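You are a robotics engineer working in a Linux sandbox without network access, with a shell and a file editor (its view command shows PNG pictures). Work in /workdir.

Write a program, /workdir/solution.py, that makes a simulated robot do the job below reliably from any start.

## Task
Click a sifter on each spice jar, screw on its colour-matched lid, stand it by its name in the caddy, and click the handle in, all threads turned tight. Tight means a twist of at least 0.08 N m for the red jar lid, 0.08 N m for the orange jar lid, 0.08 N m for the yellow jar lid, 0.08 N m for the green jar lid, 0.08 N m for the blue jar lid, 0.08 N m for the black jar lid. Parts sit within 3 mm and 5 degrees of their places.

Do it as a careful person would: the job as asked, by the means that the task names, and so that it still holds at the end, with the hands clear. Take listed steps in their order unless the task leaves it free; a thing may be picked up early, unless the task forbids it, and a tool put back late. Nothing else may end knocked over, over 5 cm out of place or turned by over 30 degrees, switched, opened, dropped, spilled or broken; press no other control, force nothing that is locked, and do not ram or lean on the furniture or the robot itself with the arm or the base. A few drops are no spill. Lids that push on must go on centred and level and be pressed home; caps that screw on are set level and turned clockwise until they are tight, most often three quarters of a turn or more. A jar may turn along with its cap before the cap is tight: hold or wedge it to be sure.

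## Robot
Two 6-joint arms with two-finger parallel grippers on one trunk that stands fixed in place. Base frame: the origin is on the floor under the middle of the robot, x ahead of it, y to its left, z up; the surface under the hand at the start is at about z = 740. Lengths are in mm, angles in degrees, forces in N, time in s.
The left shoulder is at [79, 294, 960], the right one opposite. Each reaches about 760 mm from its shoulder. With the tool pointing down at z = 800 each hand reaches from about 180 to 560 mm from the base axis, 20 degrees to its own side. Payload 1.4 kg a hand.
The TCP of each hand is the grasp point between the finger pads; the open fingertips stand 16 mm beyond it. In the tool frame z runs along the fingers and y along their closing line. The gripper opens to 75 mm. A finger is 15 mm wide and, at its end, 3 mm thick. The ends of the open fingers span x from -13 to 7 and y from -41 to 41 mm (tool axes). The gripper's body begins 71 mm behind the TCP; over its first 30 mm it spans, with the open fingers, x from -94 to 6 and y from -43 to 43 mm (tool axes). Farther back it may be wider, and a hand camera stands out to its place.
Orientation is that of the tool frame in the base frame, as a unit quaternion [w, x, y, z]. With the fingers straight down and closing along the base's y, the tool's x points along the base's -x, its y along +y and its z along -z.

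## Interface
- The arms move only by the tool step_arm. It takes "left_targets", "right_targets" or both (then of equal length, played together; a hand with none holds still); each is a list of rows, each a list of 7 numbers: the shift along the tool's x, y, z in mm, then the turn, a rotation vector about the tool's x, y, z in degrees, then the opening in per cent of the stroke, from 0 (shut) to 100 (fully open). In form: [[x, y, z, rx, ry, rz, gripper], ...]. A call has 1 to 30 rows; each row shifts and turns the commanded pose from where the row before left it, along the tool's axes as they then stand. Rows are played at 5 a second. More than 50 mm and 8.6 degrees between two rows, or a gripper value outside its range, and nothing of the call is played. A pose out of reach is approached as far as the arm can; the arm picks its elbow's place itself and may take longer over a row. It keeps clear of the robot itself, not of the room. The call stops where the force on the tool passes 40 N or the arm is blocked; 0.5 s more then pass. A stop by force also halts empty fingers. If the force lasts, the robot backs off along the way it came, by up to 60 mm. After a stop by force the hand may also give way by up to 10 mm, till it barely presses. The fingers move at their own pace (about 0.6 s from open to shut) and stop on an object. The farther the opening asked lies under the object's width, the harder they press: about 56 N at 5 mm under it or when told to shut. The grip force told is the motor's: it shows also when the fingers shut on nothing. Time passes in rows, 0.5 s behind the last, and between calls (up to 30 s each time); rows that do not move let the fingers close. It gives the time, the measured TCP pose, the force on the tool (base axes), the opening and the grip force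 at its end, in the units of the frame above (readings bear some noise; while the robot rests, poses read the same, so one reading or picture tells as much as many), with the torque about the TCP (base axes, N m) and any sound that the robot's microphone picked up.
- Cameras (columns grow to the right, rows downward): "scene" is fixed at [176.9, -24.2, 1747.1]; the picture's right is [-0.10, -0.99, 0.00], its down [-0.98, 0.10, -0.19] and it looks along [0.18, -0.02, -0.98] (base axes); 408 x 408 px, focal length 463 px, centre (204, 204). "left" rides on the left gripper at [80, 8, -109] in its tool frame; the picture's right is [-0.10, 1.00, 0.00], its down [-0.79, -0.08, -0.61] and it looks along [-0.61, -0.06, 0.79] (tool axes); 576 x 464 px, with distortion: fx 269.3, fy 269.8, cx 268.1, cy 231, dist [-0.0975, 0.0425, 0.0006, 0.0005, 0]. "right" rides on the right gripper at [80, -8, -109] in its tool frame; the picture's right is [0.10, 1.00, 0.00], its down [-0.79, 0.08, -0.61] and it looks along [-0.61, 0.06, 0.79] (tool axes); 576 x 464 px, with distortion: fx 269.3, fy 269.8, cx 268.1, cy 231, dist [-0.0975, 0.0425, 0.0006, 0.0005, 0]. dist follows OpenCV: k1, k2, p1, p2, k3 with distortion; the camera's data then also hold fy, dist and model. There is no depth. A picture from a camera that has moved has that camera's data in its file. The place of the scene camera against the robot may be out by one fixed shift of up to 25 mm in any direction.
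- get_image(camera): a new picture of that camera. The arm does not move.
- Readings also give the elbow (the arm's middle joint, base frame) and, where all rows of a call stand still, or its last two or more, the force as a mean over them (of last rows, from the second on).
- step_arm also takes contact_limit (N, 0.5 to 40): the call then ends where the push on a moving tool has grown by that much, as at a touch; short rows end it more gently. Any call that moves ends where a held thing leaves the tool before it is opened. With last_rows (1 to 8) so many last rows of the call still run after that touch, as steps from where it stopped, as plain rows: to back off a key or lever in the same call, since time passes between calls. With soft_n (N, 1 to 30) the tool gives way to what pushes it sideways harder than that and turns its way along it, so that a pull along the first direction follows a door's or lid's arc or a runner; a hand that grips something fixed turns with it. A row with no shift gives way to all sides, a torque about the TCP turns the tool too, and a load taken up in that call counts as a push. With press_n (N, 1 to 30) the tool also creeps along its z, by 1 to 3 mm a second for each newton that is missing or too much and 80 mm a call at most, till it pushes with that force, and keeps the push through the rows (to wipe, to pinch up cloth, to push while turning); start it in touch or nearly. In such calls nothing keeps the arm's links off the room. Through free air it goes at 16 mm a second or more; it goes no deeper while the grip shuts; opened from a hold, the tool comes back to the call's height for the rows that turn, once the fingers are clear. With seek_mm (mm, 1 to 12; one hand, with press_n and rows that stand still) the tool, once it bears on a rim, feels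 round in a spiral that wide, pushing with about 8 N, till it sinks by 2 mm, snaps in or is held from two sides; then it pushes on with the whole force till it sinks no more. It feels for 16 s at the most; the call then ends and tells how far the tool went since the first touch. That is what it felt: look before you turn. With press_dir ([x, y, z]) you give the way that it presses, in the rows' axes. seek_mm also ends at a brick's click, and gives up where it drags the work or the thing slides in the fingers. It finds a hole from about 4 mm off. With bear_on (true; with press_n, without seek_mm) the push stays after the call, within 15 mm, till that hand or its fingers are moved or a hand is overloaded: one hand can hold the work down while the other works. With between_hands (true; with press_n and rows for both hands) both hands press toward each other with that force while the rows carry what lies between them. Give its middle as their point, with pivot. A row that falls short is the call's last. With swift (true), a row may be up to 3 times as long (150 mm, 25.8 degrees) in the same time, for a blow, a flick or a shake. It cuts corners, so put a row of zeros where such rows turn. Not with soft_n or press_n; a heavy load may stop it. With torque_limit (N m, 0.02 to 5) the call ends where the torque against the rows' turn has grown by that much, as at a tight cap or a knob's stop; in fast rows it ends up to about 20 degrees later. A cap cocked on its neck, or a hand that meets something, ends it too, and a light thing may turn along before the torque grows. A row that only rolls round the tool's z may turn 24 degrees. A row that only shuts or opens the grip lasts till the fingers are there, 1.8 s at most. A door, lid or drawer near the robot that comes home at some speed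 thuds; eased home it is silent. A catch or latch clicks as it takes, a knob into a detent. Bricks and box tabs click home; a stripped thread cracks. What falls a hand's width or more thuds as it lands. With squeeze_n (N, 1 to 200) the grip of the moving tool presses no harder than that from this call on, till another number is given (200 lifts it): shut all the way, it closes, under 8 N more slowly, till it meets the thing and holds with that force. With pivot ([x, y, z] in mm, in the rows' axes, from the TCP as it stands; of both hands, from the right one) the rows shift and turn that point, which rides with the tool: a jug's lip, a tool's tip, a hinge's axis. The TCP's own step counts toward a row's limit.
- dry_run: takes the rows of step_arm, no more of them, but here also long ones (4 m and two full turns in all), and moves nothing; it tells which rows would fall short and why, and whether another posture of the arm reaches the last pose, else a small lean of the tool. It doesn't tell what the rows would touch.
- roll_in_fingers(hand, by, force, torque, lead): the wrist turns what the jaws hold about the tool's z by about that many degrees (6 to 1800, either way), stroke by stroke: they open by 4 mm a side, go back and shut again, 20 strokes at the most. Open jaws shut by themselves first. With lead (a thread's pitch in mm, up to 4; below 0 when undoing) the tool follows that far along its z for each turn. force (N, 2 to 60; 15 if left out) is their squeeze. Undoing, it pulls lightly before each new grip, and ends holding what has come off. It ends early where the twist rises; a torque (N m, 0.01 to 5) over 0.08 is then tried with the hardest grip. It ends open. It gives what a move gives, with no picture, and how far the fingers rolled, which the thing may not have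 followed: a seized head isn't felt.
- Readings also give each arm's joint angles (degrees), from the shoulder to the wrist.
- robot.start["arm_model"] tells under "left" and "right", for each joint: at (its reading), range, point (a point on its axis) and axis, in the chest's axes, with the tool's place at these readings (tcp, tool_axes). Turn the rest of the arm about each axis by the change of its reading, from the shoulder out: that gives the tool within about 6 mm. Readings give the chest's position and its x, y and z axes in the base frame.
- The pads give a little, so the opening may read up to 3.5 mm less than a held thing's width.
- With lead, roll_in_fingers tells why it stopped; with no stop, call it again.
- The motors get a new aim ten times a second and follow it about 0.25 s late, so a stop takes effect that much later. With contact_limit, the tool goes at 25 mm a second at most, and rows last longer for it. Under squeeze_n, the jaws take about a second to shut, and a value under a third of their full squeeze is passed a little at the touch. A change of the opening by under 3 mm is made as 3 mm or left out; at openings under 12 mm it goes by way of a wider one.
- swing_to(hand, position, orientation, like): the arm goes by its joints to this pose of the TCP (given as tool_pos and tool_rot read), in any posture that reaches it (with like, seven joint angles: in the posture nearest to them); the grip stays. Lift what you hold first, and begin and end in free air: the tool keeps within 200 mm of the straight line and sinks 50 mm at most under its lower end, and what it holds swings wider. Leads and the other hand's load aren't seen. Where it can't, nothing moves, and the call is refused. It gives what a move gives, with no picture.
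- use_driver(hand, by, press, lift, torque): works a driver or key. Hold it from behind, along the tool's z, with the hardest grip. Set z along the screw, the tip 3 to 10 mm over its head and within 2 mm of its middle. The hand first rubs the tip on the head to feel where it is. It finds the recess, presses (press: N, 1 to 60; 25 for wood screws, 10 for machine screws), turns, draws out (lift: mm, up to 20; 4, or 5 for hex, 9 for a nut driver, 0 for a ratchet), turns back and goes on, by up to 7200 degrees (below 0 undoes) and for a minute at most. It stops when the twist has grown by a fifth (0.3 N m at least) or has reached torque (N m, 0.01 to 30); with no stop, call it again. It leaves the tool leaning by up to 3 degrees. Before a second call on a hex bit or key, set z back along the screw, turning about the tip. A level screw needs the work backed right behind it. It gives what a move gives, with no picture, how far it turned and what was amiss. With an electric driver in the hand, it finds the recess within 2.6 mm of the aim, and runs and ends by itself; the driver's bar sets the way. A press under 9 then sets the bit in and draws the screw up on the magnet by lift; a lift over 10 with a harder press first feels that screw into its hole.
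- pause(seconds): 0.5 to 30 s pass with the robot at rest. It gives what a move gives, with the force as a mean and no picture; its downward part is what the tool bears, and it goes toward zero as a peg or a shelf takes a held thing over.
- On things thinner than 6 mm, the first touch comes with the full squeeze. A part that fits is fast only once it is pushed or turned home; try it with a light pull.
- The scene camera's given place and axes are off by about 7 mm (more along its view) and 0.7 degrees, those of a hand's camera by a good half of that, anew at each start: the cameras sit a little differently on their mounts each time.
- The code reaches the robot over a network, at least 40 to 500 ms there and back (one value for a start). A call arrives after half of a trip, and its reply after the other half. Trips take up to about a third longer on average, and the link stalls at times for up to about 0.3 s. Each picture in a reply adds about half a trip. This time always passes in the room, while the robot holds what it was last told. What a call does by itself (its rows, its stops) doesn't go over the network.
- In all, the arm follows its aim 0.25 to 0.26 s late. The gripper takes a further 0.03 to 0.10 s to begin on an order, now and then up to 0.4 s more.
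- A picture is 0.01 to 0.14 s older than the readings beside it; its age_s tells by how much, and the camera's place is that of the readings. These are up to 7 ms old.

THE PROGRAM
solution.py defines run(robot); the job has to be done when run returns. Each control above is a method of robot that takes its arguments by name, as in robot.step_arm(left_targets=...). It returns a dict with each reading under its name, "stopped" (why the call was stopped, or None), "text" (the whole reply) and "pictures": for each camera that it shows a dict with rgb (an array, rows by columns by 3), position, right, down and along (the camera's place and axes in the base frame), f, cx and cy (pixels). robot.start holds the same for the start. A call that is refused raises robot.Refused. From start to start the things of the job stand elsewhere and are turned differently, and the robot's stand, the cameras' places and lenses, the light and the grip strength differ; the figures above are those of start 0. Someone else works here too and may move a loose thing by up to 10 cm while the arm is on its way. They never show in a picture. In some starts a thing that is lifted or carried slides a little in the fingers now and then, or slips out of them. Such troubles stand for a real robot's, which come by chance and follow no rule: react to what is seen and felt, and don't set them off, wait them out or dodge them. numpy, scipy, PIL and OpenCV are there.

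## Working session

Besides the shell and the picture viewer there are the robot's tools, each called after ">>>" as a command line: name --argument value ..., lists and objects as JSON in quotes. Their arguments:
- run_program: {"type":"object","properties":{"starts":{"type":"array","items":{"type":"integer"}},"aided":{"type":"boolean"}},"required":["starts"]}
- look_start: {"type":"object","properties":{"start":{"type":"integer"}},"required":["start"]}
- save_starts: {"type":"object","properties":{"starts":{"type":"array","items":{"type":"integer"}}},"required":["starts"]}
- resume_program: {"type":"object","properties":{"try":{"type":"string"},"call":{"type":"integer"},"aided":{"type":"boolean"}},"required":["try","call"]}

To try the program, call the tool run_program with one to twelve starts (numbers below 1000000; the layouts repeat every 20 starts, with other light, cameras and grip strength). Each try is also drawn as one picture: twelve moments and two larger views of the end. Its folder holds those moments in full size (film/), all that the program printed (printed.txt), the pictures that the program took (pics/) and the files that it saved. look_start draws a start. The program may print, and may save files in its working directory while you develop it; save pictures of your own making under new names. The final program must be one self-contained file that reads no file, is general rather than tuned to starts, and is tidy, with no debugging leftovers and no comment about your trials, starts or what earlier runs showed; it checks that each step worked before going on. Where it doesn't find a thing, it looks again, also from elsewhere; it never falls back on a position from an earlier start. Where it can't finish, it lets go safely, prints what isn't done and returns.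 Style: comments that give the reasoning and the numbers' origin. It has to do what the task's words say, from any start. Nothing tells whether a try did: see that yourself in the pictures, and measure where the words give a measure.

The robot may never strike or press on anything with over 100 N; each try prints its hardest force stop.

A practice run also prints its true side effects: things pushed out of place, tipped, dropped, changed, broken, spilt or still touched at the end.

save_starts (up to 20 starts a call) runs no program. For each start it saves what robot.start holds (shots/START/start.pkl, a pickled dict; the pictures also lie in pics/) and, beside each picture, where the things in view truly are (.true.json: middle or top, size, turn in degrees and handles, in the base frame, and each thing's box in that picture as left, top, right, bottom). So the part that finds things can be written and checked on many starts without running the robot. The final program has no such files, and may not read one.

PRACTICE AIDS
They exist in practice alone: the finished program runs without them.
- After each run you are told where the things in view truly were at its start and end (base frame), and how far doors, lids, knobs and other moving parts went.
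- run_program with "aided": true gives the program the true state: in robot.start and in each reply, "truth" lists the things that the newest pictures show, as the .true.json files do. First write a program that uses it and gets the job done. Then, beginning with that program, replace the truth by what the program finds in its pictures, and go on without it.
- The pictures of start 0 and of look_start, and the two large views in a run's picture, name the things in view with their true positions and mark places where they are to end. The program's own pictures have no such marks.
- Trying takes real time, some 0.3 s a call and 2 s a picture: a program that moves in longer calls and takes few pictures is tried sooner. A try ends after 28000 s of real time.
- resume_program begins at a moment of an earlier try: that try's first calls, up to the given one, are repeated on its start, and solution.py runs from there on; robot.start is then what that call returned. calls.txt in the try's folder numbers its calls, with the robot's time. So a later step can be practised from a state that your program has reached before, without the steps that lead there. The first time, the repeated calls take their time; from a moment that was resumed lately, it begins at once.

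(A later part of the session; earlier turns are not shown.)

```bash
cd /workdir; sed -n 1,330p src/h_job.py
```

```text
# --------------------------------------------------------------------------
# Skills
# --------------------------------------------------------------------------

SQUEEZE = {"sifter": 45, "lid": 56, "jar": 56, "handle": 56}        # N; the pads pass on 0.8 of it as a push
WEIGHT = {"sifter": 0.0, "lid": 0.1, "jar": 1.2, "handle": 0.6}     # N, by how far each pulls the hand down
PULSE = np.array([0.3, 0.55, 0.8, 1, 1, 1, 0.7, 0.4, 0.15, 0])      # a push, row by row
TIGHT = 0.09        # N m over the free running twist; 0.08 are asked for


class Hands(Planner):
    def park(self, arm):
        """Out to the side, where it is clear of the other arm and of the scene camera's view."""
        if not arm.parked:
            side = SIDE[arm.hand]
            arm.glide(self.route(arm, pointing([200, 480 * side, 1000], 50 * side)))
            arm.parked = True

    def travel(self, arm, goal):
        self.park(arm.other)
        arm.parked = False
        arm.glide(self.route(arm, goal))

    def overview(self):
        for arm in self.arms:
            self.park(arm)
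        return self.look_from_above()

    def expect(self, arm, thing, may_be_hidden=False):
        """Look, and make sure that this thing, and what the hand holds, are where they should be."""
        if arm.held and not arm.still_holds():
            raise Setback(f"the {arm.held} slipped out")
        before = thing.at
        survey = self.look(arm)
        if arm.held and not survey.sees(arm.held):
            raise Setback(f"the {arm.held} doesn't lie in the fingers as it should")
        if thing in self.missed or not (may_be_hidden or survey.sees(thing)):
            self.missed.add(thing)
            raise Setback(f"the {thing} isn't to be seen in its place")
        if apart(thing.at, before) > 12:
            raise Setback(f"the {thing} has been moved")

    def approach(self, arm, thing, goal, offset):
        """Stop at offset from the pose that goal gives, with a look before the way down: the thing
        that the hand is going to, or one near it, may have been moved in the meantime."""
        self.attempt = Attempt((arm.held or thing).kind, arm, goal())
        hover = shifted(goal(), offset)
        lookout = self.lookout(arm, hover)
        self.travel(arm, lookout)
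        self.expect(arm, thing)
        self.check_room(arm, thing, goal())
        if lookout is not hover:
            self.travel(arm, shifted(goal(), offset))
            self.expect(arm, thing, may_be_hidden=True)
            self.check_room(arm, thing, goal())

    def check_room(self, arm, thing, pose):
        for other in self.missed:
            if apart(other.at, pose) < 200:
                raise Setback(f"the {other} is gone from its place, and may be in the way")
        if self.obstacles(thing).clearance(pose, hand_points(max(arm.width, arm.opening * STROKE / 100))) < -4:
            raise Setback(f"something is in the way of the {arm.hand} hand")

    def aimed(self, arm, base, heading):
        """The tool's pose, at this heading, that has the held thing upright with its underside at base."""
        local = arm.held.local()
        axis = local[:3, 2]
        pose = pointing([0, 0, 0], heading, np.degrees(np.arctan2(-axis[0], -axis[2])))
        pose = frame(turn=np.degrees(np.cross(pose[:3, :3] @ axis, UP))) @ pose
        return shifted(pose, base - (pose @ local)[:3, 3])

    def clasp(self, arm, thing):
        """Shut the fingers on a thing and note how it lies between them."""
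        arm.grip(0, squeeze_n=SQUEEZE[thing.kind])
        arm.send([], rest=2)
        if abs(arm.width - (width_of(thing) - 1.5)) > 3:      # the pads give by 1.5 mm
            raise Setback(f"the fingers shut to {arm.width:.0f} mm on the {thing}")
        local = inverse(arm.pose()) @ thing.pose() @ (FALLEN if thing.fallen else np.eye(4))
        # The pads centre it and square it up.
        if thing is self.handle:
            axis, bite = local[:3, 0], UP * GRIP_Z
        else:
            axis, bite = local[:3, 2], UP * bite_height(thing, 0)
        centred = carry(local, bite) * [1, 0, 1]
        local = frame(turn=rot(np.degrees(np.cross(axis, axis * [1, 0, 1]))) @ local[:3, :3])
        thing.put(shifted(local, centred - carry(local, bite)), [0.6, 0.3, 0.6, 0.1, 0.1, 0.1], arm)
        thing.may_turn([0, 1, 0], BITE, 0.4)
        thing.may_turn(local[:3, 0], BITE, 1.3 if thing is self.handle else 0.3)
        arm.take(thing, WEIGHT[thing.kind])
        arm.fumbles = 0

    def close_in(self, arm, thing, goal, offset, opening):
        """Put the open fingers round a thing, in the pose that goal gives."""
        arm.open_to(opening)
        self.approach(arm, thing, goal, offset)
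        arm.slide(goal(), mm=9)
        arm.settle(goal(), BITE, 1.0, tries=2)

    def pick(self, arm, thing, pitch, heading):
        self.close_in(arm, thing, lambda: grasp(thing, thing.at, heading, pitch),
                      UP * headroom(thing, pitch), width_of(thing) + SPARE)
        self.clasp(arm, thing)

    def let_go(self, arm, rise=42.0, spare=SPARE):
        """Open and leave: straight up, or back along the fingers from the handle's bar."""
        way, spare = (-arm.pose()[:3, 2], 2 * SPARE) if arm.held is self.handle else (UP, spare)
        with contextlib.suppress(Setback):
            arm.ease_off(arm.pose())
        arm.take(None, 0.0)
        arm.grip(arm.width + spare)
        away = arm.reachable(shifted(arm.pose(), way * rise))
        if away is not None:
            arm.slide(away, mm=12)

    def set_down(self, arm, place, heading):
        thing = arm.held
        self.approach(arm, thing, lambda: self.aimed(arm, place, heading), UP * 18)
        if any(gap_to(t, place) < width_of(thing) / 2 + 4 for t in self.known if t.holder is None):
            raise Setback(f"the place for setting the {thing} down is taken")
        arm.slide(self.aimed(arm, place - UP * 2, heading), mm=3)
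        thing.stand(*thing.at[:2])
        self.let_go(arm, headroom(thing))
        self.expect(arm, thing, may_be_hidden=True)

    def shift(self, thing, place, here):
        with self.supposing(thing, place):
            _, arm, pitch, taking, setting = shared(here, self.holds(thing, place, list(here)))
        self.pick(arm, thing, pitch, taking)
        self.set_down(arm, place, setting)

    def lay_down(self, arm, pose):
        """Let go in a pose that has the load on the table, from where it may roll or topple."""
        self.travel(arm, raised(pose, 18))
        arm.slide(raised(pose, -1), mm=3)
        self.note_fall(arm.held)
        self.let_go(arm, 55)

    def lay_anew(self, jar, arm, pitch, taking, pose):
        self.pick(arm, jar, pitch, taking)
        self.lay_down(arm, pose)

    def insert(self, arm, goal, seat, mouth, depth):
        """Lower the held thing into or over something. goal gives the tool's pose for a height of
        its underside; it has gone in once it sinks from mouth to depth under a light push."""
        push, within = (4.0, 2.0) if seat.kind == "jar" else (8.0, 3.0)     # N and mm; the rim is 7 mm up or more
        arm.heard = ""
        for attempt in range(12):
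            if attempt % 4 == 0:
                self.approach(arm, seat, lambda: goal(depth), UP * (mouth + 20 - depth))
            point = arm.held.local()[:3, 3]
            arm.slide(goal(mouth + 4), mm=5)
            self.expect(arm, seat, may_be_hidden=True)
            # If it keeps landing on the rim, the picture misleads: feel round it in a widening spiral.
            aside = level(137.5 * attempt, (1.2 if arm.held is self.handle else 0.8) * np.sqrt(max(attempt - 1, 0)))
            if arm.settle(shifted(goal(mouth + 3), aside), point, 0.6, tries=4) > 2.5:
                continue
            if arm.held is self.handle:     # only a tap at first: a hard landing would roll it between the pads
                arm.steer(shifted(goal(mouth - 9), aside), point, mm=1.5, rest=2)
                if arm.miss(goal(mouth - 9), point)[2] > 5.5:
                    continue
            arm.steer(shifted(goal(depth), aside), point, mm=1.5)
            if arm.miss(goal(depth), point)[2] < max(mouth - depth - 7, 7):
                arm.bear([goal(depth)] * 2, [push / 2, push], point, rest=1)
                if arm.miss(goal(depth), point)[2] < within + attempt / 6:
                    return
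                arm.take(arm.held, WEIGHT[arm.held.kind])
            self.belief.loosen(seat.index, Thing.ON_TABLE * 0.7)        # the touch may have shifted it
        raise Setback(f"the {arm.held} keeps landing on the rim of the {seat}")

    def press_home(self, arm, pose, forces):
        """Push harder and harder until something clicks. Each push rises and falls within one call,
        since the controller takes a hand that stays far short of its aim for blocked."""
        for force in forces:
            if not arm.has_clicked():
                with contextlib.suppress(Setback):
                    arm.bear([pose] * len(PULSE), force * PULSE, arm.held.local()[:3, 3])
        return arm.has_clicked()

    def click_sifter(self, sifter, jar, arm, pitch, taking, setting):
        def goal(height):
            return self.aimed(arm, jar.at + UP * height, setting)

        self.pick(arm, sifter, pitch, taking)
        self.insert(arm, goal, jar, JAR_H, SIFTER_RESTS)
        if not self.press_home(arm, goal(SIFTED_H - SIFTER_H), (22, 27, 32)):      # it takes about 18 N
            raise Setback(f"the sifter didn't click on the {jar}")
        self.sifters.remove(sifter)
        jar.top = "sifter"
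        self.belief.loosen(jar.index, Thing.ON_TABLE)
        self.let_go(arm, 35)
        self.expect(arm, jar)

    def put_lid_on(self, jar, arm, taking, span):
        def goal(height):
            return self.aimed(arm, jar.at + UP * height, span[1])

        self.pick(arm, self.lid_of(jar), 0, taking)
        self.insert(arm, goal, jar, SIFTED_H, LID_RESTS)
        self.lids.remove(arm.held)
        jar.top = "lid"
        self.turn_lid(arm, jar, span)

    def lid_grasp(self, jar, heading):
        return grasp(self.lid_of(jar), jar.at + UP * lid_height(jar.turned), heading, 0)

    def clasp_lid(self, arm, jar):
        self.lid_of(jar).put(frame(jar.at + UP * lid_height(jar.turned)), np.zeros(6))
        self.clasp(arm, self.lid_of(jar))

    def tighten(self, jar, arm, span):
        """Go on with a lid whose turning was broken off."""
        self.close_in(arm, jar, lambda: self.lid_grasp(jar, span[1]), UP * 42, TURN_OPENING)
        self.clasp_lid(arm, jar)
        self.turn_lid(arm, jar, span)

    def turn_lid(self, arm, jar, span):
        """Turn clockwise, in strokes, until the lid is on its seat and the twist has twice in a row been TIGHT
        over what it is while the lid runs free. The hand bears down on the lid, which holds the jar by its friction
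        on the table, with 4 to 7 mN m a newton: at 26 N, the jar turns along only once the lid is tight, and
        before its thread can strip."""
        lid, heading, free, twists = arm.held, span[1], [], []
        self.belief.loosen(jar.index, Thing.ON_TABLE)
        # The controller takes a hand that stays 115 mm short of its aim for blocked.
        hardest = 95 * 30 / np.linalg.norm(twist(arm.pose(), arm.pushing_aim(arm.pose(), 30))[:3])
        while not jar.fast:
            if heading < span[0] + 12:
                arm.ease_off(self.aimed(arm, lid.at, heading))
                self.wind_back(arm, jar, span)
                heading = span[1]
            running = jar.turned < 385      # the twist rises over the last 40 degrees before the seat
            step = min(67 if running else 20, heading - span[0])
            force = 10 if running else min(26 if jar.turned < 560 else 31, hardest)
            shares = np.linspace(0, 1, int(step / 7) + 3)[1:]
            poses = [self.aimed(arm, jar.at + UP * lid_height(jar.turned + turn), heading - turn)
                     for turn in step * shares]
            arm.bear(poses, np.interp(shares, [0, 0.6], [-arm.lift, force]), lid.local()[:3, 3], rest=2)
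            if not arm.still_holds():
                raise Setback(f"the fingers slipped off the {lid}")
            heading, jar.turned = heading - step, jar.turned + step
            (free if running else twists).append(arm.twist)
            if running and apart(lid.at, jar.at) > 7:
                raise Setback(f"the {jar} leans under the hand")
            if not running and apart(lid.at, jar.at) > 4:       # a jar that turns along also wanders
                jar.stand(*lid.at[:2])
            jar.fast = jar.turned > 450 and len(twists) > 1 and min(twists[-2:]) - np.median(free or [0.03]) > TIGHT
            if jar.turned > 720 and not jar.fast:
                print(f"The {lid} is down on its seat, but its twist reads only {max(twists):.2f} N m.")
                jar.fast = True
        arm.ease_off(self.aimed(arm, lid.at, heading))
        jar.stand(*lid.at[:2])
        self.let_go(arm)
        self.expect(arm, jar)

    def wind_back(self, arm, jar, span):
        arm.take(None, 0.0)
        arm.grip(TURN_OPENING)
        start = attitude(arm.pose())[0]
        sweep = (span[1] - start) % 360
        arm.glide([self.lid_grasp(jar, start + sweep * share) for share in eased(sweep / 7)])
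        arm.settle(self.lid_grasp(jar, span[1]), BITE, 1.0, tries=2)
        self.clasp_lid(arm, jar)

    def stand_in_well(self, jar, arm, pitch, taking, setting):
        def goal(height):
            return self.aimed(arm, self.well(jar, height), setting)

        self.pick(arm, jar, pitch, taking)
        self.insert(arm, goal, self.caddy, CADDY_SIZE[2], WELL_FLOOR)
        jar.put(frame([*WELLS[jar.colour], WELL_FLOOR]), [0.5, 0.5, 0.5, 1, 1, 0.01], self.caddy)
        self.belief.loosen(self.caddy.index, Thing.ON_TABLE * 0.5)
        self.let_go(arm, spare=11)      # the next jar's lid is 20 mm away
        self.expect(arm, jar)

    def handle_pose(self, holder, seat, height):
        """The tool's pose that has the handle over this seat of its holder, its legs' ends at height."""
        return holder.pose() @ frame(UP * height, seat[:3, :3]) @ inverse(self.handle.local())

    def fit_handle(self, arm, grip, seat):
        handle, in_stand = self.handle, self.handle.holder is self.stand
        self.close_in(arm, handle, lambda: handle.pose() @ grip, -45 * (handle.pose() @ grip)[:3, 2],
                      width_of(handle) + 2 * SPARE)
        self.clasp(arm, handle)
        arm.heard = ""
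        if in_stand:
            arm.slide(raised(arm.pose(), STAND_SIZE[2] + 12), mm=5)
            self.insert_handle(arm, seat)
        self.click_handle(arm, seat)

    def insert_handle(self, arm, seat):
        self.insert(arm, lambda z: self.handle_pose(self.caddy, seat, z), self.caddy, CADDY_SIZE[2], HANDLE_RESTS)

    def click_handle(self, arm, seat):
        handle, home = self.handle, self.handle_pose(self.caddy, seat, HANDLE_FLOOR)
        handle.fast = self.press_home(arm, home, (20, 26, 32))      # it takes about 15 N
        handle.put(seat, [0.3, 0.3, 3, 0.5, 0.3, 0.3], self.caddy)
        self.let_go(arm)
        self.expect(arm, handle)
        if not handle.fast:
            raise Setback("the handle didn't click in")

    def unload(self, arm):
        """Free a hand after a setback: its load goes onto a free place nearby."""
        thing = arm.held
        arm.fumbles += 1
        if arm.fumbles > 4:
            self.lay_aside(arm)
        elif thing is self.handle:
            self.unload_handle(arm)
        else:
            pitch = attitude(self.aimed(arm, thing.at, 0))[1]
            here = {(arm, pitch): (0, 0)}
            place = self.halfway(thing, here, here)
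            if place is None:
                raise Setback(f"there is no room to set the {thing} down")
            self.set_down(arm, place, self.holds(thing, place, here)[arm, pitch][1])

    def unload_handle(self, arm):
        """The stand's holes are no easier to hit than the caddy's, so the caddy gets two more tries."""
        hull, obstacles = hand_points(width_of(self.handle) + 2 * SPARE), self.obstacles()
        for seat in HANDLE_SEATS if arm.fumbles <= 2 and self.caddy_is_filled() else ():
            if comfort(arm, self.handle_pose(self.caddy, seat, HANDLE_FLOOR), hull, obstacles) is not None:
                self.insert_handle(arm, seat)
                self.click_handle(arm, seat)
                return
        seat = max(HANDLE_SEATS, key=lambda seat: arm.slack_at(self.handle_pose(self.stand, seat, STAND_FLOOR)))
        self.insert(arm, lambda z: self.handle_pose(self.stand, seat, z), self.stand, STAND_SIZE[2], STAND_FLOOR)
        self.handle.put(frame(UP * STAND_FLOOR, seat[:3, :3]), LOOSE_IN_STAND, self.stand)
        self.let_go(arm)
```

```bash
cd /workdir; sed -n 331,620p src/h_job.py
```

```text
    def lay_aside(self, arm):
        """The last resort: lower the load, as it hangs, onto the nearest free place."""
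        thing, hull, obstacles = arm.held, hull_of(arm), self.obstacles()
        lowered = raised(arm.pose(), TABLE - carry(arm.pose(), hull)[:, 2].min())
        places, gaps = self.spots(thing, 15)
        for place in places[np.argsort(distances(places, thing.at) - 10 * np.minimum(gaps, 60))]:
            turned = frame(turn=[0, 0, bearing(place - arm.chain.foot) - bearing(thing.at - arm.chain.foot)])
            pose = frame(place) @ turned @ shifted(lowered, [*-thing.at[:2], -TABLE])
            if comfort(arm, raised(pose, 10), hull, obstacles) is not None:
                self.lay_down(arm, pose)
                return
        raise Setback(f"there is no room to lay the {thing} down")

    def carries(self, arm):
        return arm.held in self.things and arm.held.holder is arm

    def note_fall(self, thing):
        """Look for a fallen thing below the hand; the handle may have dropped back into its holes."""
        if thing is self.handle:
            holder = min(self.stand, self.caddy, key=lambda holder: apart(holder.at, thing.at))
            thing.put(frame(UP * (STAND_FLOOR if holder is self.stand else HANDLE_RESTS)), LOOSE_IN_STAND, holder)
        else:
            thing.stand(*thing.at[:2])
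        self.missed.add(thing)

    def unclasp(self):
        """Open the hands that have lost their load, or that hold something fixed."""
        for arm in self.arms:
            if self.carries(arm):
                if arm.still_holds():
                    arm.take(arm.held, WEIGHT[arm.held.kind])
                    continue
                self.note_fall(arm.held)
            if arm.held or arm.opening == 0:
                self.let_go(arm)


# --------------------------------------------------------------------------
# The job
# --------------------------------------------------------------------------

# Places (for the left arm; mirrored for the right), heading, pitch and lean from which a hand's camera
# looks the table over. They differ in every joint, which tells the joints' errors apart.
LOOKOUTS = (((310, 100, 955), -5, 5, 0), ((420, 110, 955), 5, 22, -10), ((330, 280, 940), 15, 10, 10),
            ((320, 30, 935), -70, 10, -12), ((340, 60, 935), 35, 15, 0))
# Places whose surroundings together cover what the hands can reach.
DISTRICTS = np.array([(280, 0), (300, -250), (330, -480), (560, -400), (600, -130), (600, 200), (300, 280)], float)
MOST_STEPS, MOST_SETBACKS = 120, 30     # the job takes some 30 steps


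class Job(Hands):
    def __init__(self, robot):
        super().__init__(robot)
        self.searches = 0

    def get_bearings(self):
        survey = self.overview()
        for arm in self.arms:
            side = SIDE[arm.hand]
            for (x, y, z), heading, pitch, lean in LOOKOUTS:
                self.travel(arm, pointing([x, y * side, z], heading * side, pitch, lean * side))
                self.look(arm)
        if not self.known:
            raise Setback("nothing of the job is to be seen")
        survey.view.pose = self.scene_camera(self.belief.mean)
        self.map_table(survey.view)

    def comb_table(self):
        """Look everywhere for what hasn't been found, each time from another side."""
        self.searches += 1
        self.overview()
        for place in DISTRICTS:
            views = list(self.viewpoints(place))
            if views and len(self.known) < len(self.things):
                arm, pose = views[self.searches % len(views)]
                self.travel(arm, pose)
                self.look(arm)

    def find_missed(self):
        """Look for what isn't in its place: from above, then from close by and from several sides."""
        if self.missed:
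            self.overview()
        for thing in [t for t in self.things if t in self.missed]:
            for arm, pose in self.viewpoints(thing.at) if thing in self.missed else ():
                if thing in self.missed:
                    self.travel(arm, pose)
                    self.look(arm)
            if thing in self.missed:
                print(f"The {thing} can't be found.")
                self.missed.discard(thing)
                # The handle is tall: keep clear of where it may still be.
                thing.put(thing.pose() if thing is self.handle else None, np.zeros(6))

    def keen(self, arm):
        """Changing arms takes time."""
        return 0.0 if arm.parked else 0.6

    def nearest_foot(self, point):
        return min(apart(point, arm.chain.foot) for arm in self.arms)

    def jars_at_hand(self):
        return [thing for thing in self.loose() if thing.kind == "jar"]

    def relays(self, thing, here, there):
        """No one grip serves at both ends: set the thing down in between."""
        place = self.halfway(thing, here, there)
        if place is not None:
            yield lambda: self.shift(thing, place, here)

    def righting_steps(self):
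        """A fallen jar is taken with the hand slanted toward its foot, so that a quarter turn stands it up.
        If it lies the wrong way round for that, it is first laid anew."""
        fallen = [jar for jar in self.jars if jar.fallen]
        for jar in fallen:
            here = self.holds(jar, jar.at)
            righting = {grip: here[grip] for grip in here if grip[1] in RIGHTING}
            with self.supposing(jar, jar.at):
                place = self.halfway(jar, righting, righting)
            if place is not None:
                yield lambda: self.shift(jar, place, righting)
            way = self.bed(jar, here)
            if way:
                yield lambda: self.lay_anew(jar, *way)
        yield from self.clearing_steps([(jar, jar.at) for jar in fallen])

    def bench_steps(self):
        """Lids are turned with the hand upright, which only reaches 46 cm: bring the jars within that."""
        for jar in sorted(self.jars_at_hand(), key=lambda jar: self.nearest_foot(jar.at)):
            if not jar.fast and not self.turnable(jar):
                here = self.holds(jar, jar.at)
                place = self.bench(jar, here)
                if place is not None:
                    yield lambda: self.shift(jar, place, here)

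    def sifter_steps(self):
        sifters = [thing for thing in self.loose() if thing.kind == "sifter"]
        jars = [jar for jar in self.jars_at_hand() if not jar.top]
        if not (sifters and jars):
            return
        heres = {sifter: self.holds(sifter, sifter.at) for sifter in sifters}
        theres = {jar: self.holds(sifters[0], jar.at + UP * SIFTER_RESTS, onto=jar) for jar in jars}
        ways = {sifter: [(shared(heres[sifter], theres[jar]), jar) for jar in jars
                         if shared(heres[sifter], theres[jar])] for sifter in sifters}
        # The sifter with the fewest jars open to it chooses first.
        for sifter in sorted(sifters, key=lambda s: (not ways[s], len(ways[s]), self.nearest_foot(s.at))):
            if ways[sifter]:
                way, jar = max(ways[sifter], key=lambda option: option[0][0] + self.keen(option[0][1]))
                yield lambda: self.click_sifter(sifter, jar, *way[1:])
            else:
                yield from self.relays(sifter, heres[sifter], max(theres.values(), key=len))

    def lid_steps(self):
        options = []
        for jar in [jar for jar in self.jars_at_hand() if jar.top and not jar.fast]:
            lid, spans = self.lid_of(jar), {arm: self.turning_range(arm, jar, jar.at) for arm in self.arms}
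            there = {(arm, 0): ((span[1] - span[0]) / 100, span) for arm, span in spans.items() if span}
            if jar.top == "lid" and there:
                arm = max(there, key=lambda grip: there[grip][0])[0]
                yield lambda: self.tighten(jar, arm, spans[arm])
            elif lid in self.loose():
                here = self.holds(lid, lid.at)
                way = shared(here, there)
                rank = way[0] / 10 + self.keen(way[1]) if way else max([self.keen(a) for a, _ in here] + [0])
                options.append((rank, lid, jar, way, here, there))
        for _, lid, jar, way, here, there in sorted(options, key=lambda option: -option[0]):
            if way:
                yield lambda: self.put_lid_on(jar, way[1], *way[3:])
            else:
                yield from self.relays(lid, here, there)

    def well_steps(self, jars):
        """Far wells first: reaching for them, the hand's camera passes low over the near ones."""
        for jar in sorted(jars, key=lambda jar: -self.nearest_foot(self.well(jar)) - self.well(jar)[0] / 2):
            here, there = self.holds(jar, jar.at), self.holds(jar, self.well(jar))
            way = shared(here, there)
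            if way:
                yield lambda: self.stand_in_well(jar, *way[1:])
            else:
                yield from self.relays(jar, here, there)

    def handle_steps(self):
        handle = self.handle
        if handle in self.known and handle.holder and not handle.fast and self.caddy_is_filled():
            options = [(merit, arm, grip, seat) for arm in self.arms for merit, grip, seat in self.handle_grasps(arm)]
            if options:
                yield lambda: self.fit_handle(*max(options, key=lambda option: option[0])[1:])

    def clearing_steps(self, needs):
        """Where the hand can't get to one of these things at its place, move away what is in its way."""
        for thing, base in needs:
            for other in [] if self.holds(thing, base) else self.loose():
                if other is thing or apart(other.at, base) > 200:
                    continue
                with self.supposing(other, NOWHERE):
                    grips = foremost(self.holds(thing, base))
                here = self.holds(other, other.at)

                def judge(place):
                    leg = shared(here, self.holds(other, place, foremost(here)))
                    with self.supposing(other, place):
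                        if leg and self.holds(thing, base, grips):
                            return leg[0] + 3 * (other.kind == "jar" and self.turnable(other))

                if grips and here:
                    place = self.best_spot(other, 15, lambda places: -distances(places, other.at) / 300, judge)
                    if place is not None:
                        yield lambda: self.shift(other, place, here)

    def steps(self):
        """All that can be done next, in the task's order. Only what can't be done at all is passed over."""
        def where(things):
            return [(thing, thing.at) for thing in things if thing in self.loose()]

        if not self.bare.any():
            yield self.get_bearings
        if len(self.known) < len(self.things) and self.searches < 3:
            yield self.comb_table
        yield from self.righting_steps()
        yield from self.bench_steps()
        yield from self.sifter_steps()
        yield from self.clearing_steps(where(self.sifters))
        yield from self.lid_steps()
        yield from self.clearing_steps(where(self.lids + [jar for jar in self.jars if not jar.fast]))
        if self.caddy in self.known:
            capped = [jar for jar in self.jars_at_hand() if jar.fast]
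            yield from self.well_steps(capped)
            yield from self.clearing_steps(where(capped) + [(jar, self.well(jar)) for jar in capped])
            yield from self.handle_steps()
        if not all(arm.parked for arm in self.arms):
            yield self.overview     # the hands end clear of the work, and all is checked once more

    def next_step(self):
        self.sort_colours()
        return next(self.steps(), None)

    def work(self):
        setbacks = 0
        for count in itertools.count():
            try:
                self.attempt = None
                self.unclasp()
                self.find_missed()
                for arm in self.arms:
                    if arm.held:
                        self.unload(arm)
                if count >= MOST_STEPS or setbacks >= MOST_SETBACKS:
                    for arm in self.arms:
                        self.park(arm)
                    break
                step = self.next_step()
                if step is None:
                    break
                step()
            except (Setback, self.robot.Refused) as setback:
                print(f"Setback: {setback}.")
                setbacks += 1
                self.failed += [self.attempt] if self.attempt else []
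                if setbacks > MOST_SETBACKS + 8:
                    break
        self.report()

    def report(self):
        undone = []
        for jar in self.jars:
            lacks = [words for words, done in (("sifter", jar.top), ("tight lid", jar.fast),
                                               ("place in the caddy", jar.holder is self.caddy)) if not done]
            undone += [f"the {jar} lacks its {', '.join(lacks)}"] if lacks else []
        undone += [] if self.handle.fast else ["the handle isn't clicked in"]
        undone += [f"the {arm.hand} hand still holds the {arm.held}" for arm in self.arms if arm.held]
        print("Not done: " + "; ".join(undone) + "." if undone else "The job is done.")


def run(robot):
    Job(robot).work()
```

```bash
cd /workdir; cat src/d_measure.py
```

```text
# --------------------------------------------------------------------------
# The things' shapes, as measured in close pictures (mm, from the underside)
# --------------------------------------------------------------------------

SIFTER_R, SIFTER_H = 19.0, 9.0
LID_R, LID_H = 23.0, 22.0
JAR_H, SIFTED_H, CAPPED_H = 80.0, 81.3, 84.0    # a jar: bare, with its sifter, with its lid tight
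SIFTER_RESTS, LID_RESTS = 73.0, 67.0    # their undersides when laid on a jar, before the click or turn
THREAD_PITCH = 4.0                      # so a lid comes down on its seat after 450 degrees
FALLEN_SIZE = np.array([84.0, 46.0, 46.0])
FALLEN = frame([-40, 0, 22.5], [0, 90, 0])      # a fallen jar's foot and axis, from the table under its middle
CADDY_SIZE = np.array([204.0, 160.0, 30.0])
WELL_R, WELL_FLOOR = 23.3, 8.0
# Where each spice's name stands in the caddy; a name's label has the colour of its jar's label and lid.
WELLS = {"green": (-66, 36), "blue": (0, 36), "black": (66, 36),            # thyme, garlic, pepper
         "red": (-66, -36), "orange": (0, -36), "yellow": (66, -36)}        # paprika, cayenne, curry
LABEL_Y, LABEL_SIZE = 69.3, np.array([52.0, 15.0])
STAND_SIZE, STAND_FLOOR = np.array([96.0, 52.0, 22.0]), 4.0
GRIP_Z, GRIP_R, GRIP_LENGTH, LEG_X, LEG_R = 135.5, 8.9, 42.0, 33.0, 3.9     # the handle
HANDLE_RESTS, HANDLE_FLOOR = 9.0, 7.0   # its legs' ends in the caddy, before and after the click

# A finger's two edges as its hand's camera sees them: tool x, y beyond the pad, z.
FINGER_SLANT = np.array([[5.4, 0, 16.1], [-5.3, 0, 15.4], [-17.5, 0.3, 3.7], [-30.5, 1.0, -11.4],
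                         [-46.5, 2.4, -27.0]])
FINGER_BACK = np.array([[5.2, 3.3, 14.1], [5.3, 5.3, 2.8], [5.1, 7.8, -10.8], [4.9, 17.1, -32.5],
                        [5.9, 24.3, -52.5]])

DARKER, EITHER, BRIGHTER = -1, 0, 1     # the inside of an outline against its outside


def arc(radius, z, count, middle=0.0, half=np.pi, centre=(0, 0), inside=EITHER):
    """Part of a level circle: points, the way out of the outline, and its contrast."""
    angles = middle + half * ((np.arange(count) + 0.5) * 2 / count - 1)
    out = np.c_[np.cos(angles), np.sin(angles), np.zeros(count)]
    return out * radius + [*centre, z], out, np.cross(UP, out), inside


def segment(start, end, out, count, inside=EITHER):
    start, end = np.asarray(start, float), np.asarray(end, float)
    share = (np.arange(count)[:, None] + 0.5) / count
    way = (end - start) / np.linalg.norm(end - start)
    return start + share * (end - start), np.tile(out, (count, 1)), np.tile(way, (count, 1)), inside


def flanks(eye, start, end, radius, count):
    """The two sides of a rod, as seen from eye."""
    start, end = np.asarray(start, float), np.asarray(end, float)
    axis = (end - start) / np.linalg.norm(end - start)
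    sight = eye - start - axis * ((eye - start) @ axis)
    distance = np.linalg.norm(sight)
    if distance < 1.5 * radius:
        return []
    sight, near = sight / distance, radius / distance
    outs = [near * sight + side * np.sqrt(1 - near ** 2) * np.cross(axis, sight) for side in (-1, 1)]
    sides = [segment(start + radius * out, end + radius * out, out, count) for out in outs]
    return [(*(np.vstack([a, b]) for a, b in zip(sides[0][:3], sides[1][:3])), EITHER)]


def rectangle(size, z, centre=(0, 0), count=5):
    corners = np.array([[1, 1], [-1, 1], [-1, -1], [1, -1], [1, 1]]) * size[:2] / 2 + centre
    sides = [segment([*(0.9 * a + 0.1 * b), z], [*(0.1 * a + 0.9 * b), z], out, count)
             for a, b, out in zip(corners, corners[1:], ([0, 1, 0], [-1, 0, 0], [0, -1, 0], [1, 0, 0]))]
    return (*(np.vstack([side[i] for side in sides]) for i in range(3)), EITHER)


def facing(eye):
    """The middle and the half width (radians) of the side that a jar or lid turns toward eye."""
    return np.arctan2(eye[1], eye[0]), np.arccos(min(1.0, LID_R / max(np.hypot(*eye[:2]), 1.0)))


def sifter_outlines(z):
    return [arc(18.8, z, 32), arc(1.7, z, 8)]


def lid_outlines(z, eye):
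    toward, near = facing(eye)
    found = flanks(eye, [0, 0, z - LID_H + 2], [0, 0, z - 2], 22.8, 4)
    if near > 0.6:
        found += [arc(22.6, z - LID_H, 14, toward, 0.8 * near)]
    if eye[2] > z:
        return found + [arc(22.6, z - 0.2, 28, toward + np.pi, np.pi - near)]
    return found + [arc(22.6, z - 0.2, 14, toward, 0.8 * near)]


def jar_outlines(jar, eye):
    toward, near = facing(eye)
    found = flanks(eye, [0, 0, 29], [0, 0, 52], 22.4, 7)      # along the label
    if near > 1.0:
        # The spice ends sharply against the glass, but garlic is too pale: its label serves.
        for z in (28.5, 52.5) if jar.colour == "blue" else (5.2, 56.0):
            found += [arc(22.4, z, 14, toward, 0.7 * near)]
    if jar.top == "lid":
        return found + lid_outlines(lid_height(jar.turned) + LID_H, eye)
    if eye[2] < JAR_H + np.hypot(*eye[:2]) / 4:     # seen from the side, its mouth doesn't show
        return found + flanks(eye, [0, 0, 8], [0, 0, 26], 22.0, 5)
    return found + (sifter_outlines(SIFTED_H) if jar.top else [arc(14.35, JAR_H, 32, inside=DARKER)])


def outlines(thing, eye):
    """The edges that a thing shows toward eye (given in its own frame)."""
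    if thing.fallen:
        return [(carry(FALLEN, points), out @ FALLEN[:3, :3].T, way @ FALLEN[:3, :3].T, inside)
                for points, out, way, inside in jar_outlines(thing, carry(inverse(FALLEN), eye))]
    if thing.kind == "fingers":
        found = []
        for side, (edge, out) in itertools.product((-1, 1), ((FINGER_SLANT, -1), (FINGER_BACK, 1))):
            edge = (edge + [0, thing.holder.width / 2, 0]) * [1, side, 1]
            pieces = [segment(a, b, [0, side * out, 0], 5) for a, b in zip(edge, edge[1:])]
            found.append((*(np.vstack([piece[i] for piece in pieces]) for i in range(3)), DARKER))
        return found
    if thing.kind == "sifter":
        return sifter_outlines(SIFTER_H)
    if thing.kind == "lid":
        return lid_outlines(LID_H, eye)
    if thing.kind == "jar":
        return jar_outlines(thing, eye)
    if thing.kind == "caddy":
        z = CADDY_SIZE[2]
        found = [rectangle(CADDY_SIZE, z, count=10)]
        for x, y in WELLS.values():
            found += [arc(WELL_R, z, 20, centre=(x, y), inside=DARKER),
                      rectangle(LABEL_SIZE, z, (x, np.sign(y) * LABEL_Y), 3)]
        return found + [arc(4.5, z, 8, centre=(x, 0), inside=DARKER) for x in (-LEG_X, LEG_X)]
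    if thing.kind == "stand":
        return [rectangle(STAND_SIZE, STAND_SIZE[2], count=8)]
    found = flanks(eye, [-17, 0, GRIP_Z], [17, 0, GRIP_Z], GRIP_R, 8)
    for x in (-LEG_X, LEG_X):
        found += flanks(eye, [x, 0, 4], [x, 0, GRIP_Z - 24], LEG_R, 20)
        found += [arc(LEG_R, 2.5, 4, np.arctan2(-eye[1], x - eye[0]), 0.6, (x, 0))]     # its rounded end
    return found


def lid_height(turned):
    return max(CAPPED_H - LID_H, LID_RESTS - THREAD_PITCH * turned / 360)


def height_of(thing):
    if thing.fallen:
        return FALLEN_SIZE[2]
    if thing.kind == "jar":
        return {None: JAR_H, "sifter": SIFTED_H, "lid": lid_height(thing.turned) + LID_H}[thing.top]
    return {"sifter": SIFTER_H, "lid": LID_H, "caddy": CADDY_SIZE[2], "stand": STAND_SIZE[2],
            "handle": GRIP_Z + GRIP_R}[thing.kind]


def behind_drum(eye, points, radius, height):
    """Which points an upright cylinder on the origin hides from eye."""
    sight = eye - points
    a = (sight[:, :2] ** 2).sum(1) + 1e-9
    b = (sight[:, :2] * points[:, :2]).sum(1)
    span = np.sqrt(np.maximum(b * b - a * ((points[:, :2] ** 2).sum(1) - radius ** 2), 0))
    ends = np.sort((np.array([[0], [height]]) - points[:, 2]) / (sight[:, 2] + 1e-9), 0)
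    return np.maximum((-b - span) / a, ends[0]).clip(0) < np.minimum((-b + span) / a, ends[1]).clip(None, 1)


def behind_box(eye, points, size):
    with np.errstate(divide="ignore", invalid="ignore"):
        low = (size * [-0.5, -0.5, 0] - points) / (eye - points)
        high = (size * [0.5, 0.5, 1] - points) / (eye - points)
    return np.maximum(np.minimum(low, high).max(1), 0) < np.minimum(np.maximum(low, high).min(1), 1)


def hides(thing, eye, points):
    back = inverse(thing.pose())
    eye, points = carry(back, eye), carry(back, points)
    if thing.kind in ("caddy", "stand"):
        return behind_box(eye, points, CADDY_SIZE if thing.kind == "caddy" else STAND_SIZE)
    if thing.kind == "handle":      # slimmer by 0.3 mm, so that it doesn't hide its own outline
        end = np.array([-GRIP_LENGTH / 2, 0, GRIP_Z])
        hidden = behind_drum((eye - end)[::-1], (points - end)[:, ::-1], GRIP_R - 0.3, GRIP_LENGTH)
        for foot in np.array([[-LEG_X, 0, 0], [LEG_X, 0, 0]]) + UP * 4:
            hidden |= behind_drum(eye - foot, points - foot, LEG_R - 0.3, GRIP_Z - 4)
        return hidden
    if thing.fallen:
        return behind_box(eye, points, FALLEN_SIZE)
    return behind_drum(eye, points, SIFTER_R + 1 if thing.kind == "sifter" else LID_R + 1, height_of(thing))


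def hide_hand(view, arm):
    pose = arm.pose()
    tip = np.vstack([FINGER_SLANT[:4], FINGER_BACK[:3], [[5.4, 3, 16.1]]])
    root = np.vstack([FINGER_SLANT[3:], FINGER_BACK[2:], [[-75, 6, -50], [6, 6, -62], [6, 28, -62]]])
    for side, part in itertools.product((-1, 1), (tip, root)):
        view.hide(carry(pose, (part + [0, arm.width / 2, 0]) * [1, side, 1]), 3)
    view.hide(carry(pose, list(itertools.product((-94, 8), (-66, 66), (-60, -130)))), 3)


# --------------------------------------------------------------------------
# Measuring: fit the outlines to a picture's edges and update the belief
# --------------------------------------------------------------------------

def enough(thing):
    """The share of its outline that has to lie on edges for a thing to count as seen. In a wrong place it is
    a quarter at most; the handle's bright legs mirror what is round them, so half of theirs may not show."""
    return 0.35 if thing.kind == "handle" else 0.5


class Trace:
    """The visible outline points of one thing in one view."""

    def __init__(self, view, thing, others):
        self.thing = thing
        pose = thing.pose()
        parts = outlines(thing, carry(inverse(pose), view.eye))
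        local, out, way = (np.vstack([part[i] for part in parts]) for i in range(3))
        part = np.concatenate([np.full(len(p[0]), i) for i, p in enumerate(parts)])
        inside = np.concatenate([np.full(len(p[0]), p[3]) for p in parts])
        points = carry(pose, local)
        pixels = view.project(points)
        tangent = view.project(carry(pose, local + 0.1 * way)) - pixels
        normal = tangent[:, ::-1] * [1, -1] / (np.linalg.norm(tangent, axis=1, keepdims=True) + 1e-9)
        normal *= np.sign(((view.project(carry(pose, local + 0.1 * out)) - pixels) * normal).sum(1))[:, None]
        keep = view.shows(pixels) & view.faces(points)
        for other in others:
            if (other is not thing or thing.kind == "handle") and keep.any():
                keep &= ~hides(other, view.eye, points)
        self.share = keep.mean()
        self.local, self.normal, self.part, self.inside = local[keep], normal[keep], part[keep], inside[keep]

    def __len__(self):
        return len(self.local)

    def thinned(self, step):
        self.local, self.normal, self.part, self.inside = (
            values[::step] for values in (self.local, self.normal, self.part, self.inside))
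        return self

    def points(self):
        return carry(self.thing.pose(), self.local)

    def contrast(self, view, pixels, step, image=None):
        """Colour step across the outline, were it at these pixels (any leading axes)."""
        change = view.sample(pixels - step * self.normal, image) - view.sample(pixels + step * self.normal, image)
        return np.linalg.norm(change, axis=-1) * (change.sum(-1) * self.inside >= 0)

    def edges(self, view, reach):
        """Offsets along the normals to the best edge within reach pixels, and which are sound."""
        pixels = view.project(self.points())
        offsets = np.arange(-reach - 0.5, reach + 0.6, 0.5)
        profile = self.contrast(view, pixels + offsets[:, None, None] * self.normal, 0.5)
        peaks = (profile[1:-1] >= profile[2:]) & (profile[1:-1] > profile[:-2])
        merit = peaks * profile[1:-1] * np.exp(-0.5 * (offsets[1:-1, None] / reach) ** 2)
        best, each = merit.argmax(0) + 1, np.arange(len(self))
        low, top, high = (profile[best + i, each] for i in (-1, 0, 1))
        offset = offsets[best] + 0.25 * (low - high) / np.minimum(low - 2 * top + high, -1e-6)
        # Grain and wood figure stay under some 8 grey levels a pixel.
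        return offset, (merit.max(0) > 0) & (top > 9)


class Survey:
    """Fits things to one view. camera_of gives the camera's pose from the belief's values;
    things are all that may stand in the way."""

    def __init__(self, belief, view, camera_of, camera_index, things):
        self.belief, self.view, self.things = belief, view, things
        self.camera_of, self.camera_index = camera_of, camera_index
        self.support = {}       # thing: share of its visible outline that lies on an edge
        self.visible = {}       # thing: share of its outline that is in sight
        self.outcome = None     # the belief's mean and covariance after the fit
        self.blurred = {}

    def traces(self, things):
        self.view.pose = self.camera_of(self.belief.mean)
        traces = [Trace(self.view, thing, self.things) for thing in things]
        return [trace for trace in traces if len(trace) >= 12]

    def pixel_slopes(self, trace, camera_slopes):
        """How the trace's pixels move with each of the belief's values: points x 2 x values."""
        points, thing = trace.points(), trace.thing
        pixels = self.view.project(points)
        push = np.stack([self.view.project(points + 0.01 * axis) - pixels for axis in np.eye(3)], -1) / 0.01

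        def by_twist(centre):
            return np.concatenate([push, np.radians(np.cross((points - centre)[:, None], push))], -1)

        return (by_twist(thing.at) @ self.belief.slopes(thing.pose, thing.depends_on)
                - by_twist(self.view.eye) @ camera_slopes)

    def merits(self, trace, shifts, blur):
        """How well the outline lies on edges after each of these shifts (pixels) of its points."""
        if blur not in self.blurred:
            self.blurred[blur] = cv2.GaussianBlur(self.view.smooth, (0, 0), 0.5 * blur)
        pixels = self.view.project(trace.points()) + shifts
        contrast = trace.contrast(self.view, pixels, 0.7 * blur, self.blurred[blur]) * self.view.shows(pixels)
        return np.sqrt(np.minimum(contrast, 70)).sum(1)

    def search(self, things):
        """Try the three ways in which the belief leaves these outlines most freedom, on a grid
        over three deviations, and go to where they fit the picture best."""
        traces = [trace.thinned(3 if len(things) > 2 else 1) for trace in self.traces(things)]
        if not traces:
            return
        camera_slopes = self.belief.slopes(self.camera_of, self.camera_index)
        slopes = [self.pixel_slopes(trace, camera_slopes) for trace in traces]
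        flat = np.vstack([s.reshape(-1, s.shape[-1]) for s in slopes])
        gain = self.belief.cov @ flat.T
        power, ways = np.linalg.eigh(flat @ gain)
        power, ways = np.maximum(power[::-1][:3], 1e-9), ways[:, ::-1][:, :3]
        spread = np.sqrt(2 * power / len(flat))         # pixels, root mean square
        pitch = max(1.0, (spread.prod() / 25) ** (1 / 3), spread[0] / 10)
        axes = [np.arange(-np.ceil(3 * s / pitch), np.ceil(3 * s / pitch) + 1) * pitch / s
                if s > 0.4 * pitch else [0.0] for s in spread]
        grid = np.array([g for g in itertools.product(*axes) if np.linalg.norm(g) < 3.6])
        changes = gain @ ways / np.sqrt(power)
        merit = sum(self.merits(trace, np.einsum("pav,gv->gpa", slope @ changes, grid), pitch)
                    for trace, slope in zip(traces, slopes))
        self.belief.mean = self.belief.mean + changes @ grid[np.argmax(merit * (1 - 0.005 * (grid ** 2).sum(1)))]

    def align(self, things, prior, most):
        """Slide each outline by itself to its best fit, by so many pixels at most, and move the
        belief to where most of them agree."""
        cov, rows, shifts = self.belief.cov, [], []
        camera_slopes = self.belief.slopes(self.camera_of, self.camera_index)
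        for trace in self.traces(things):
            slope = self.pixel_slopes(trace, camera_slopes).mean(0)
            reach = int(min(most, 3 * np.sqrt(np.trace(slope @ cov @ slope.T)) + 1))
            grid = np.array(list(itertools.product(range(-reach, reach + 1), repeat=2)), float)
            merit = self.merits(trace, grid[:, None], 1.5) * (1 - 0.05 * (grid ** 2).sum(1) / reach ** 2)
            rows.append(slope)
            shifts.append(grid[merit.argmax()] + slope @ (self.belief.mean - prior))
        if rows:
            rows, shifts = np.vstack(rows), np.concatenate(shifts)
            noise = np.full(len(shifts), 2.0)
            for _ in range(5):
                change = cov @ rows.T @ np.linalg.solve(rows @ cov @ rows.T + np.diag(noise), shifts)
                noise = 0.5 + np.repeat(((shifts - rows @ change) ** 2).reshape(-1, 2).sum(1), 2)
            self.belief.mean = prior + change

    def refine(self, things, prior, reach):
        """One Gauss-Newton step; returns the information that the edges give."""
        count = len(prior)
        information, pull = np.zeros((count, count)), np.zeros(count)
        traces = self.traces(things)
        camera_slopes = self.belief.slopes(self.camera_of, self.camera_index)
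        for trace in traces:
            offset, sound = trace.edges(self.view, reach)
            self.support[trace.thing] = np.mean(sound & (np.abs(offset) < 0.9))
            self.visible[trace.thing] = trace.share
            if (self.support[trace.thing] if reach <= 2 else sound.mean()) < 0.8 * enough(trace.thing):
                continue
            slopes = np.einsum("pav,pa->pv", self.pixel_slopes(trace, camera_slopes), trace.normal)
            # Edges are good to 0.3 px each; glare swells or shrinks a whole outline by
            # about as much, and shading shifts it by half of that.
            noise = np.diag(0.3 ** 2 * (1 + (offset / (0.3 * reach)) ** 2) ** 2 + 1e6 * ~sound)
            noise += (trace.part[:, None] == trace.part) * (0.3 ** 2 + 0.15 ** 2 * trace.normal @ trace.normal.T)
            weighted = np.linalg.solve(noise, slopes).T
            information += weighted @ slopes
            pull += weighted @ (offset * sound + slopes @ (self.belief.mean - prior))
        cov = self.belief.cov
        self.belief.mean = prior + np.linalg.solve(np.eye(count) + cov @ information, cov @ pull)
        return information

    def run(self, subjects=None):
        belief = self.belief
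        prior, prior_cov = belief.mean.copy(), belief.cov
        things = [trace.thing for trace in self.traces(subjects or self.things)]
        for in_hand in (False, True):
            self.search([thing for thing in things if isinstance(thing.holder, Arm) == in_hand])
        for most in (12, 5):
            self.align(things, prior, most)
        for reach in (4, 3, 2, 2):
            information = self.refine(things, prior, reach)
        cov = np.linalg.solve(np.eye(len(prior)) + prior_cov @ information, prior_cov)
        self.outcome = belief.mean, (cov + cov.T) / 2
        return self.adopt()

    def adopt(self):
        self.belief.mean, self.belief.cov = (values.copy() for values in self.outcome)
        self.view.pose = self.camera_of(self.belief.mean)
        return self

    def agreement(self):
        """How well the picture shows what stands in the room, on the whole."""
        shares = [share for thing, share in self.support.items()
                  if self.visible[thing] > 0.4 and not isinstance(thing.holder, Arm)]
        return np.median(shares) if shares else 1.0

    def sees(self, thing):
        """What sits in a thing hides much of it, but vouches for it."""
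        return any(share >= enough(seen) for seen, share in self.support.items() if thing in (seen, seen.holder))

    def misses(self, thing):
        return self.visible.get(thing, 0) > 0.5 and self.support[thing] < 0.8 * enough(thing) and not self.sees(thing)
```

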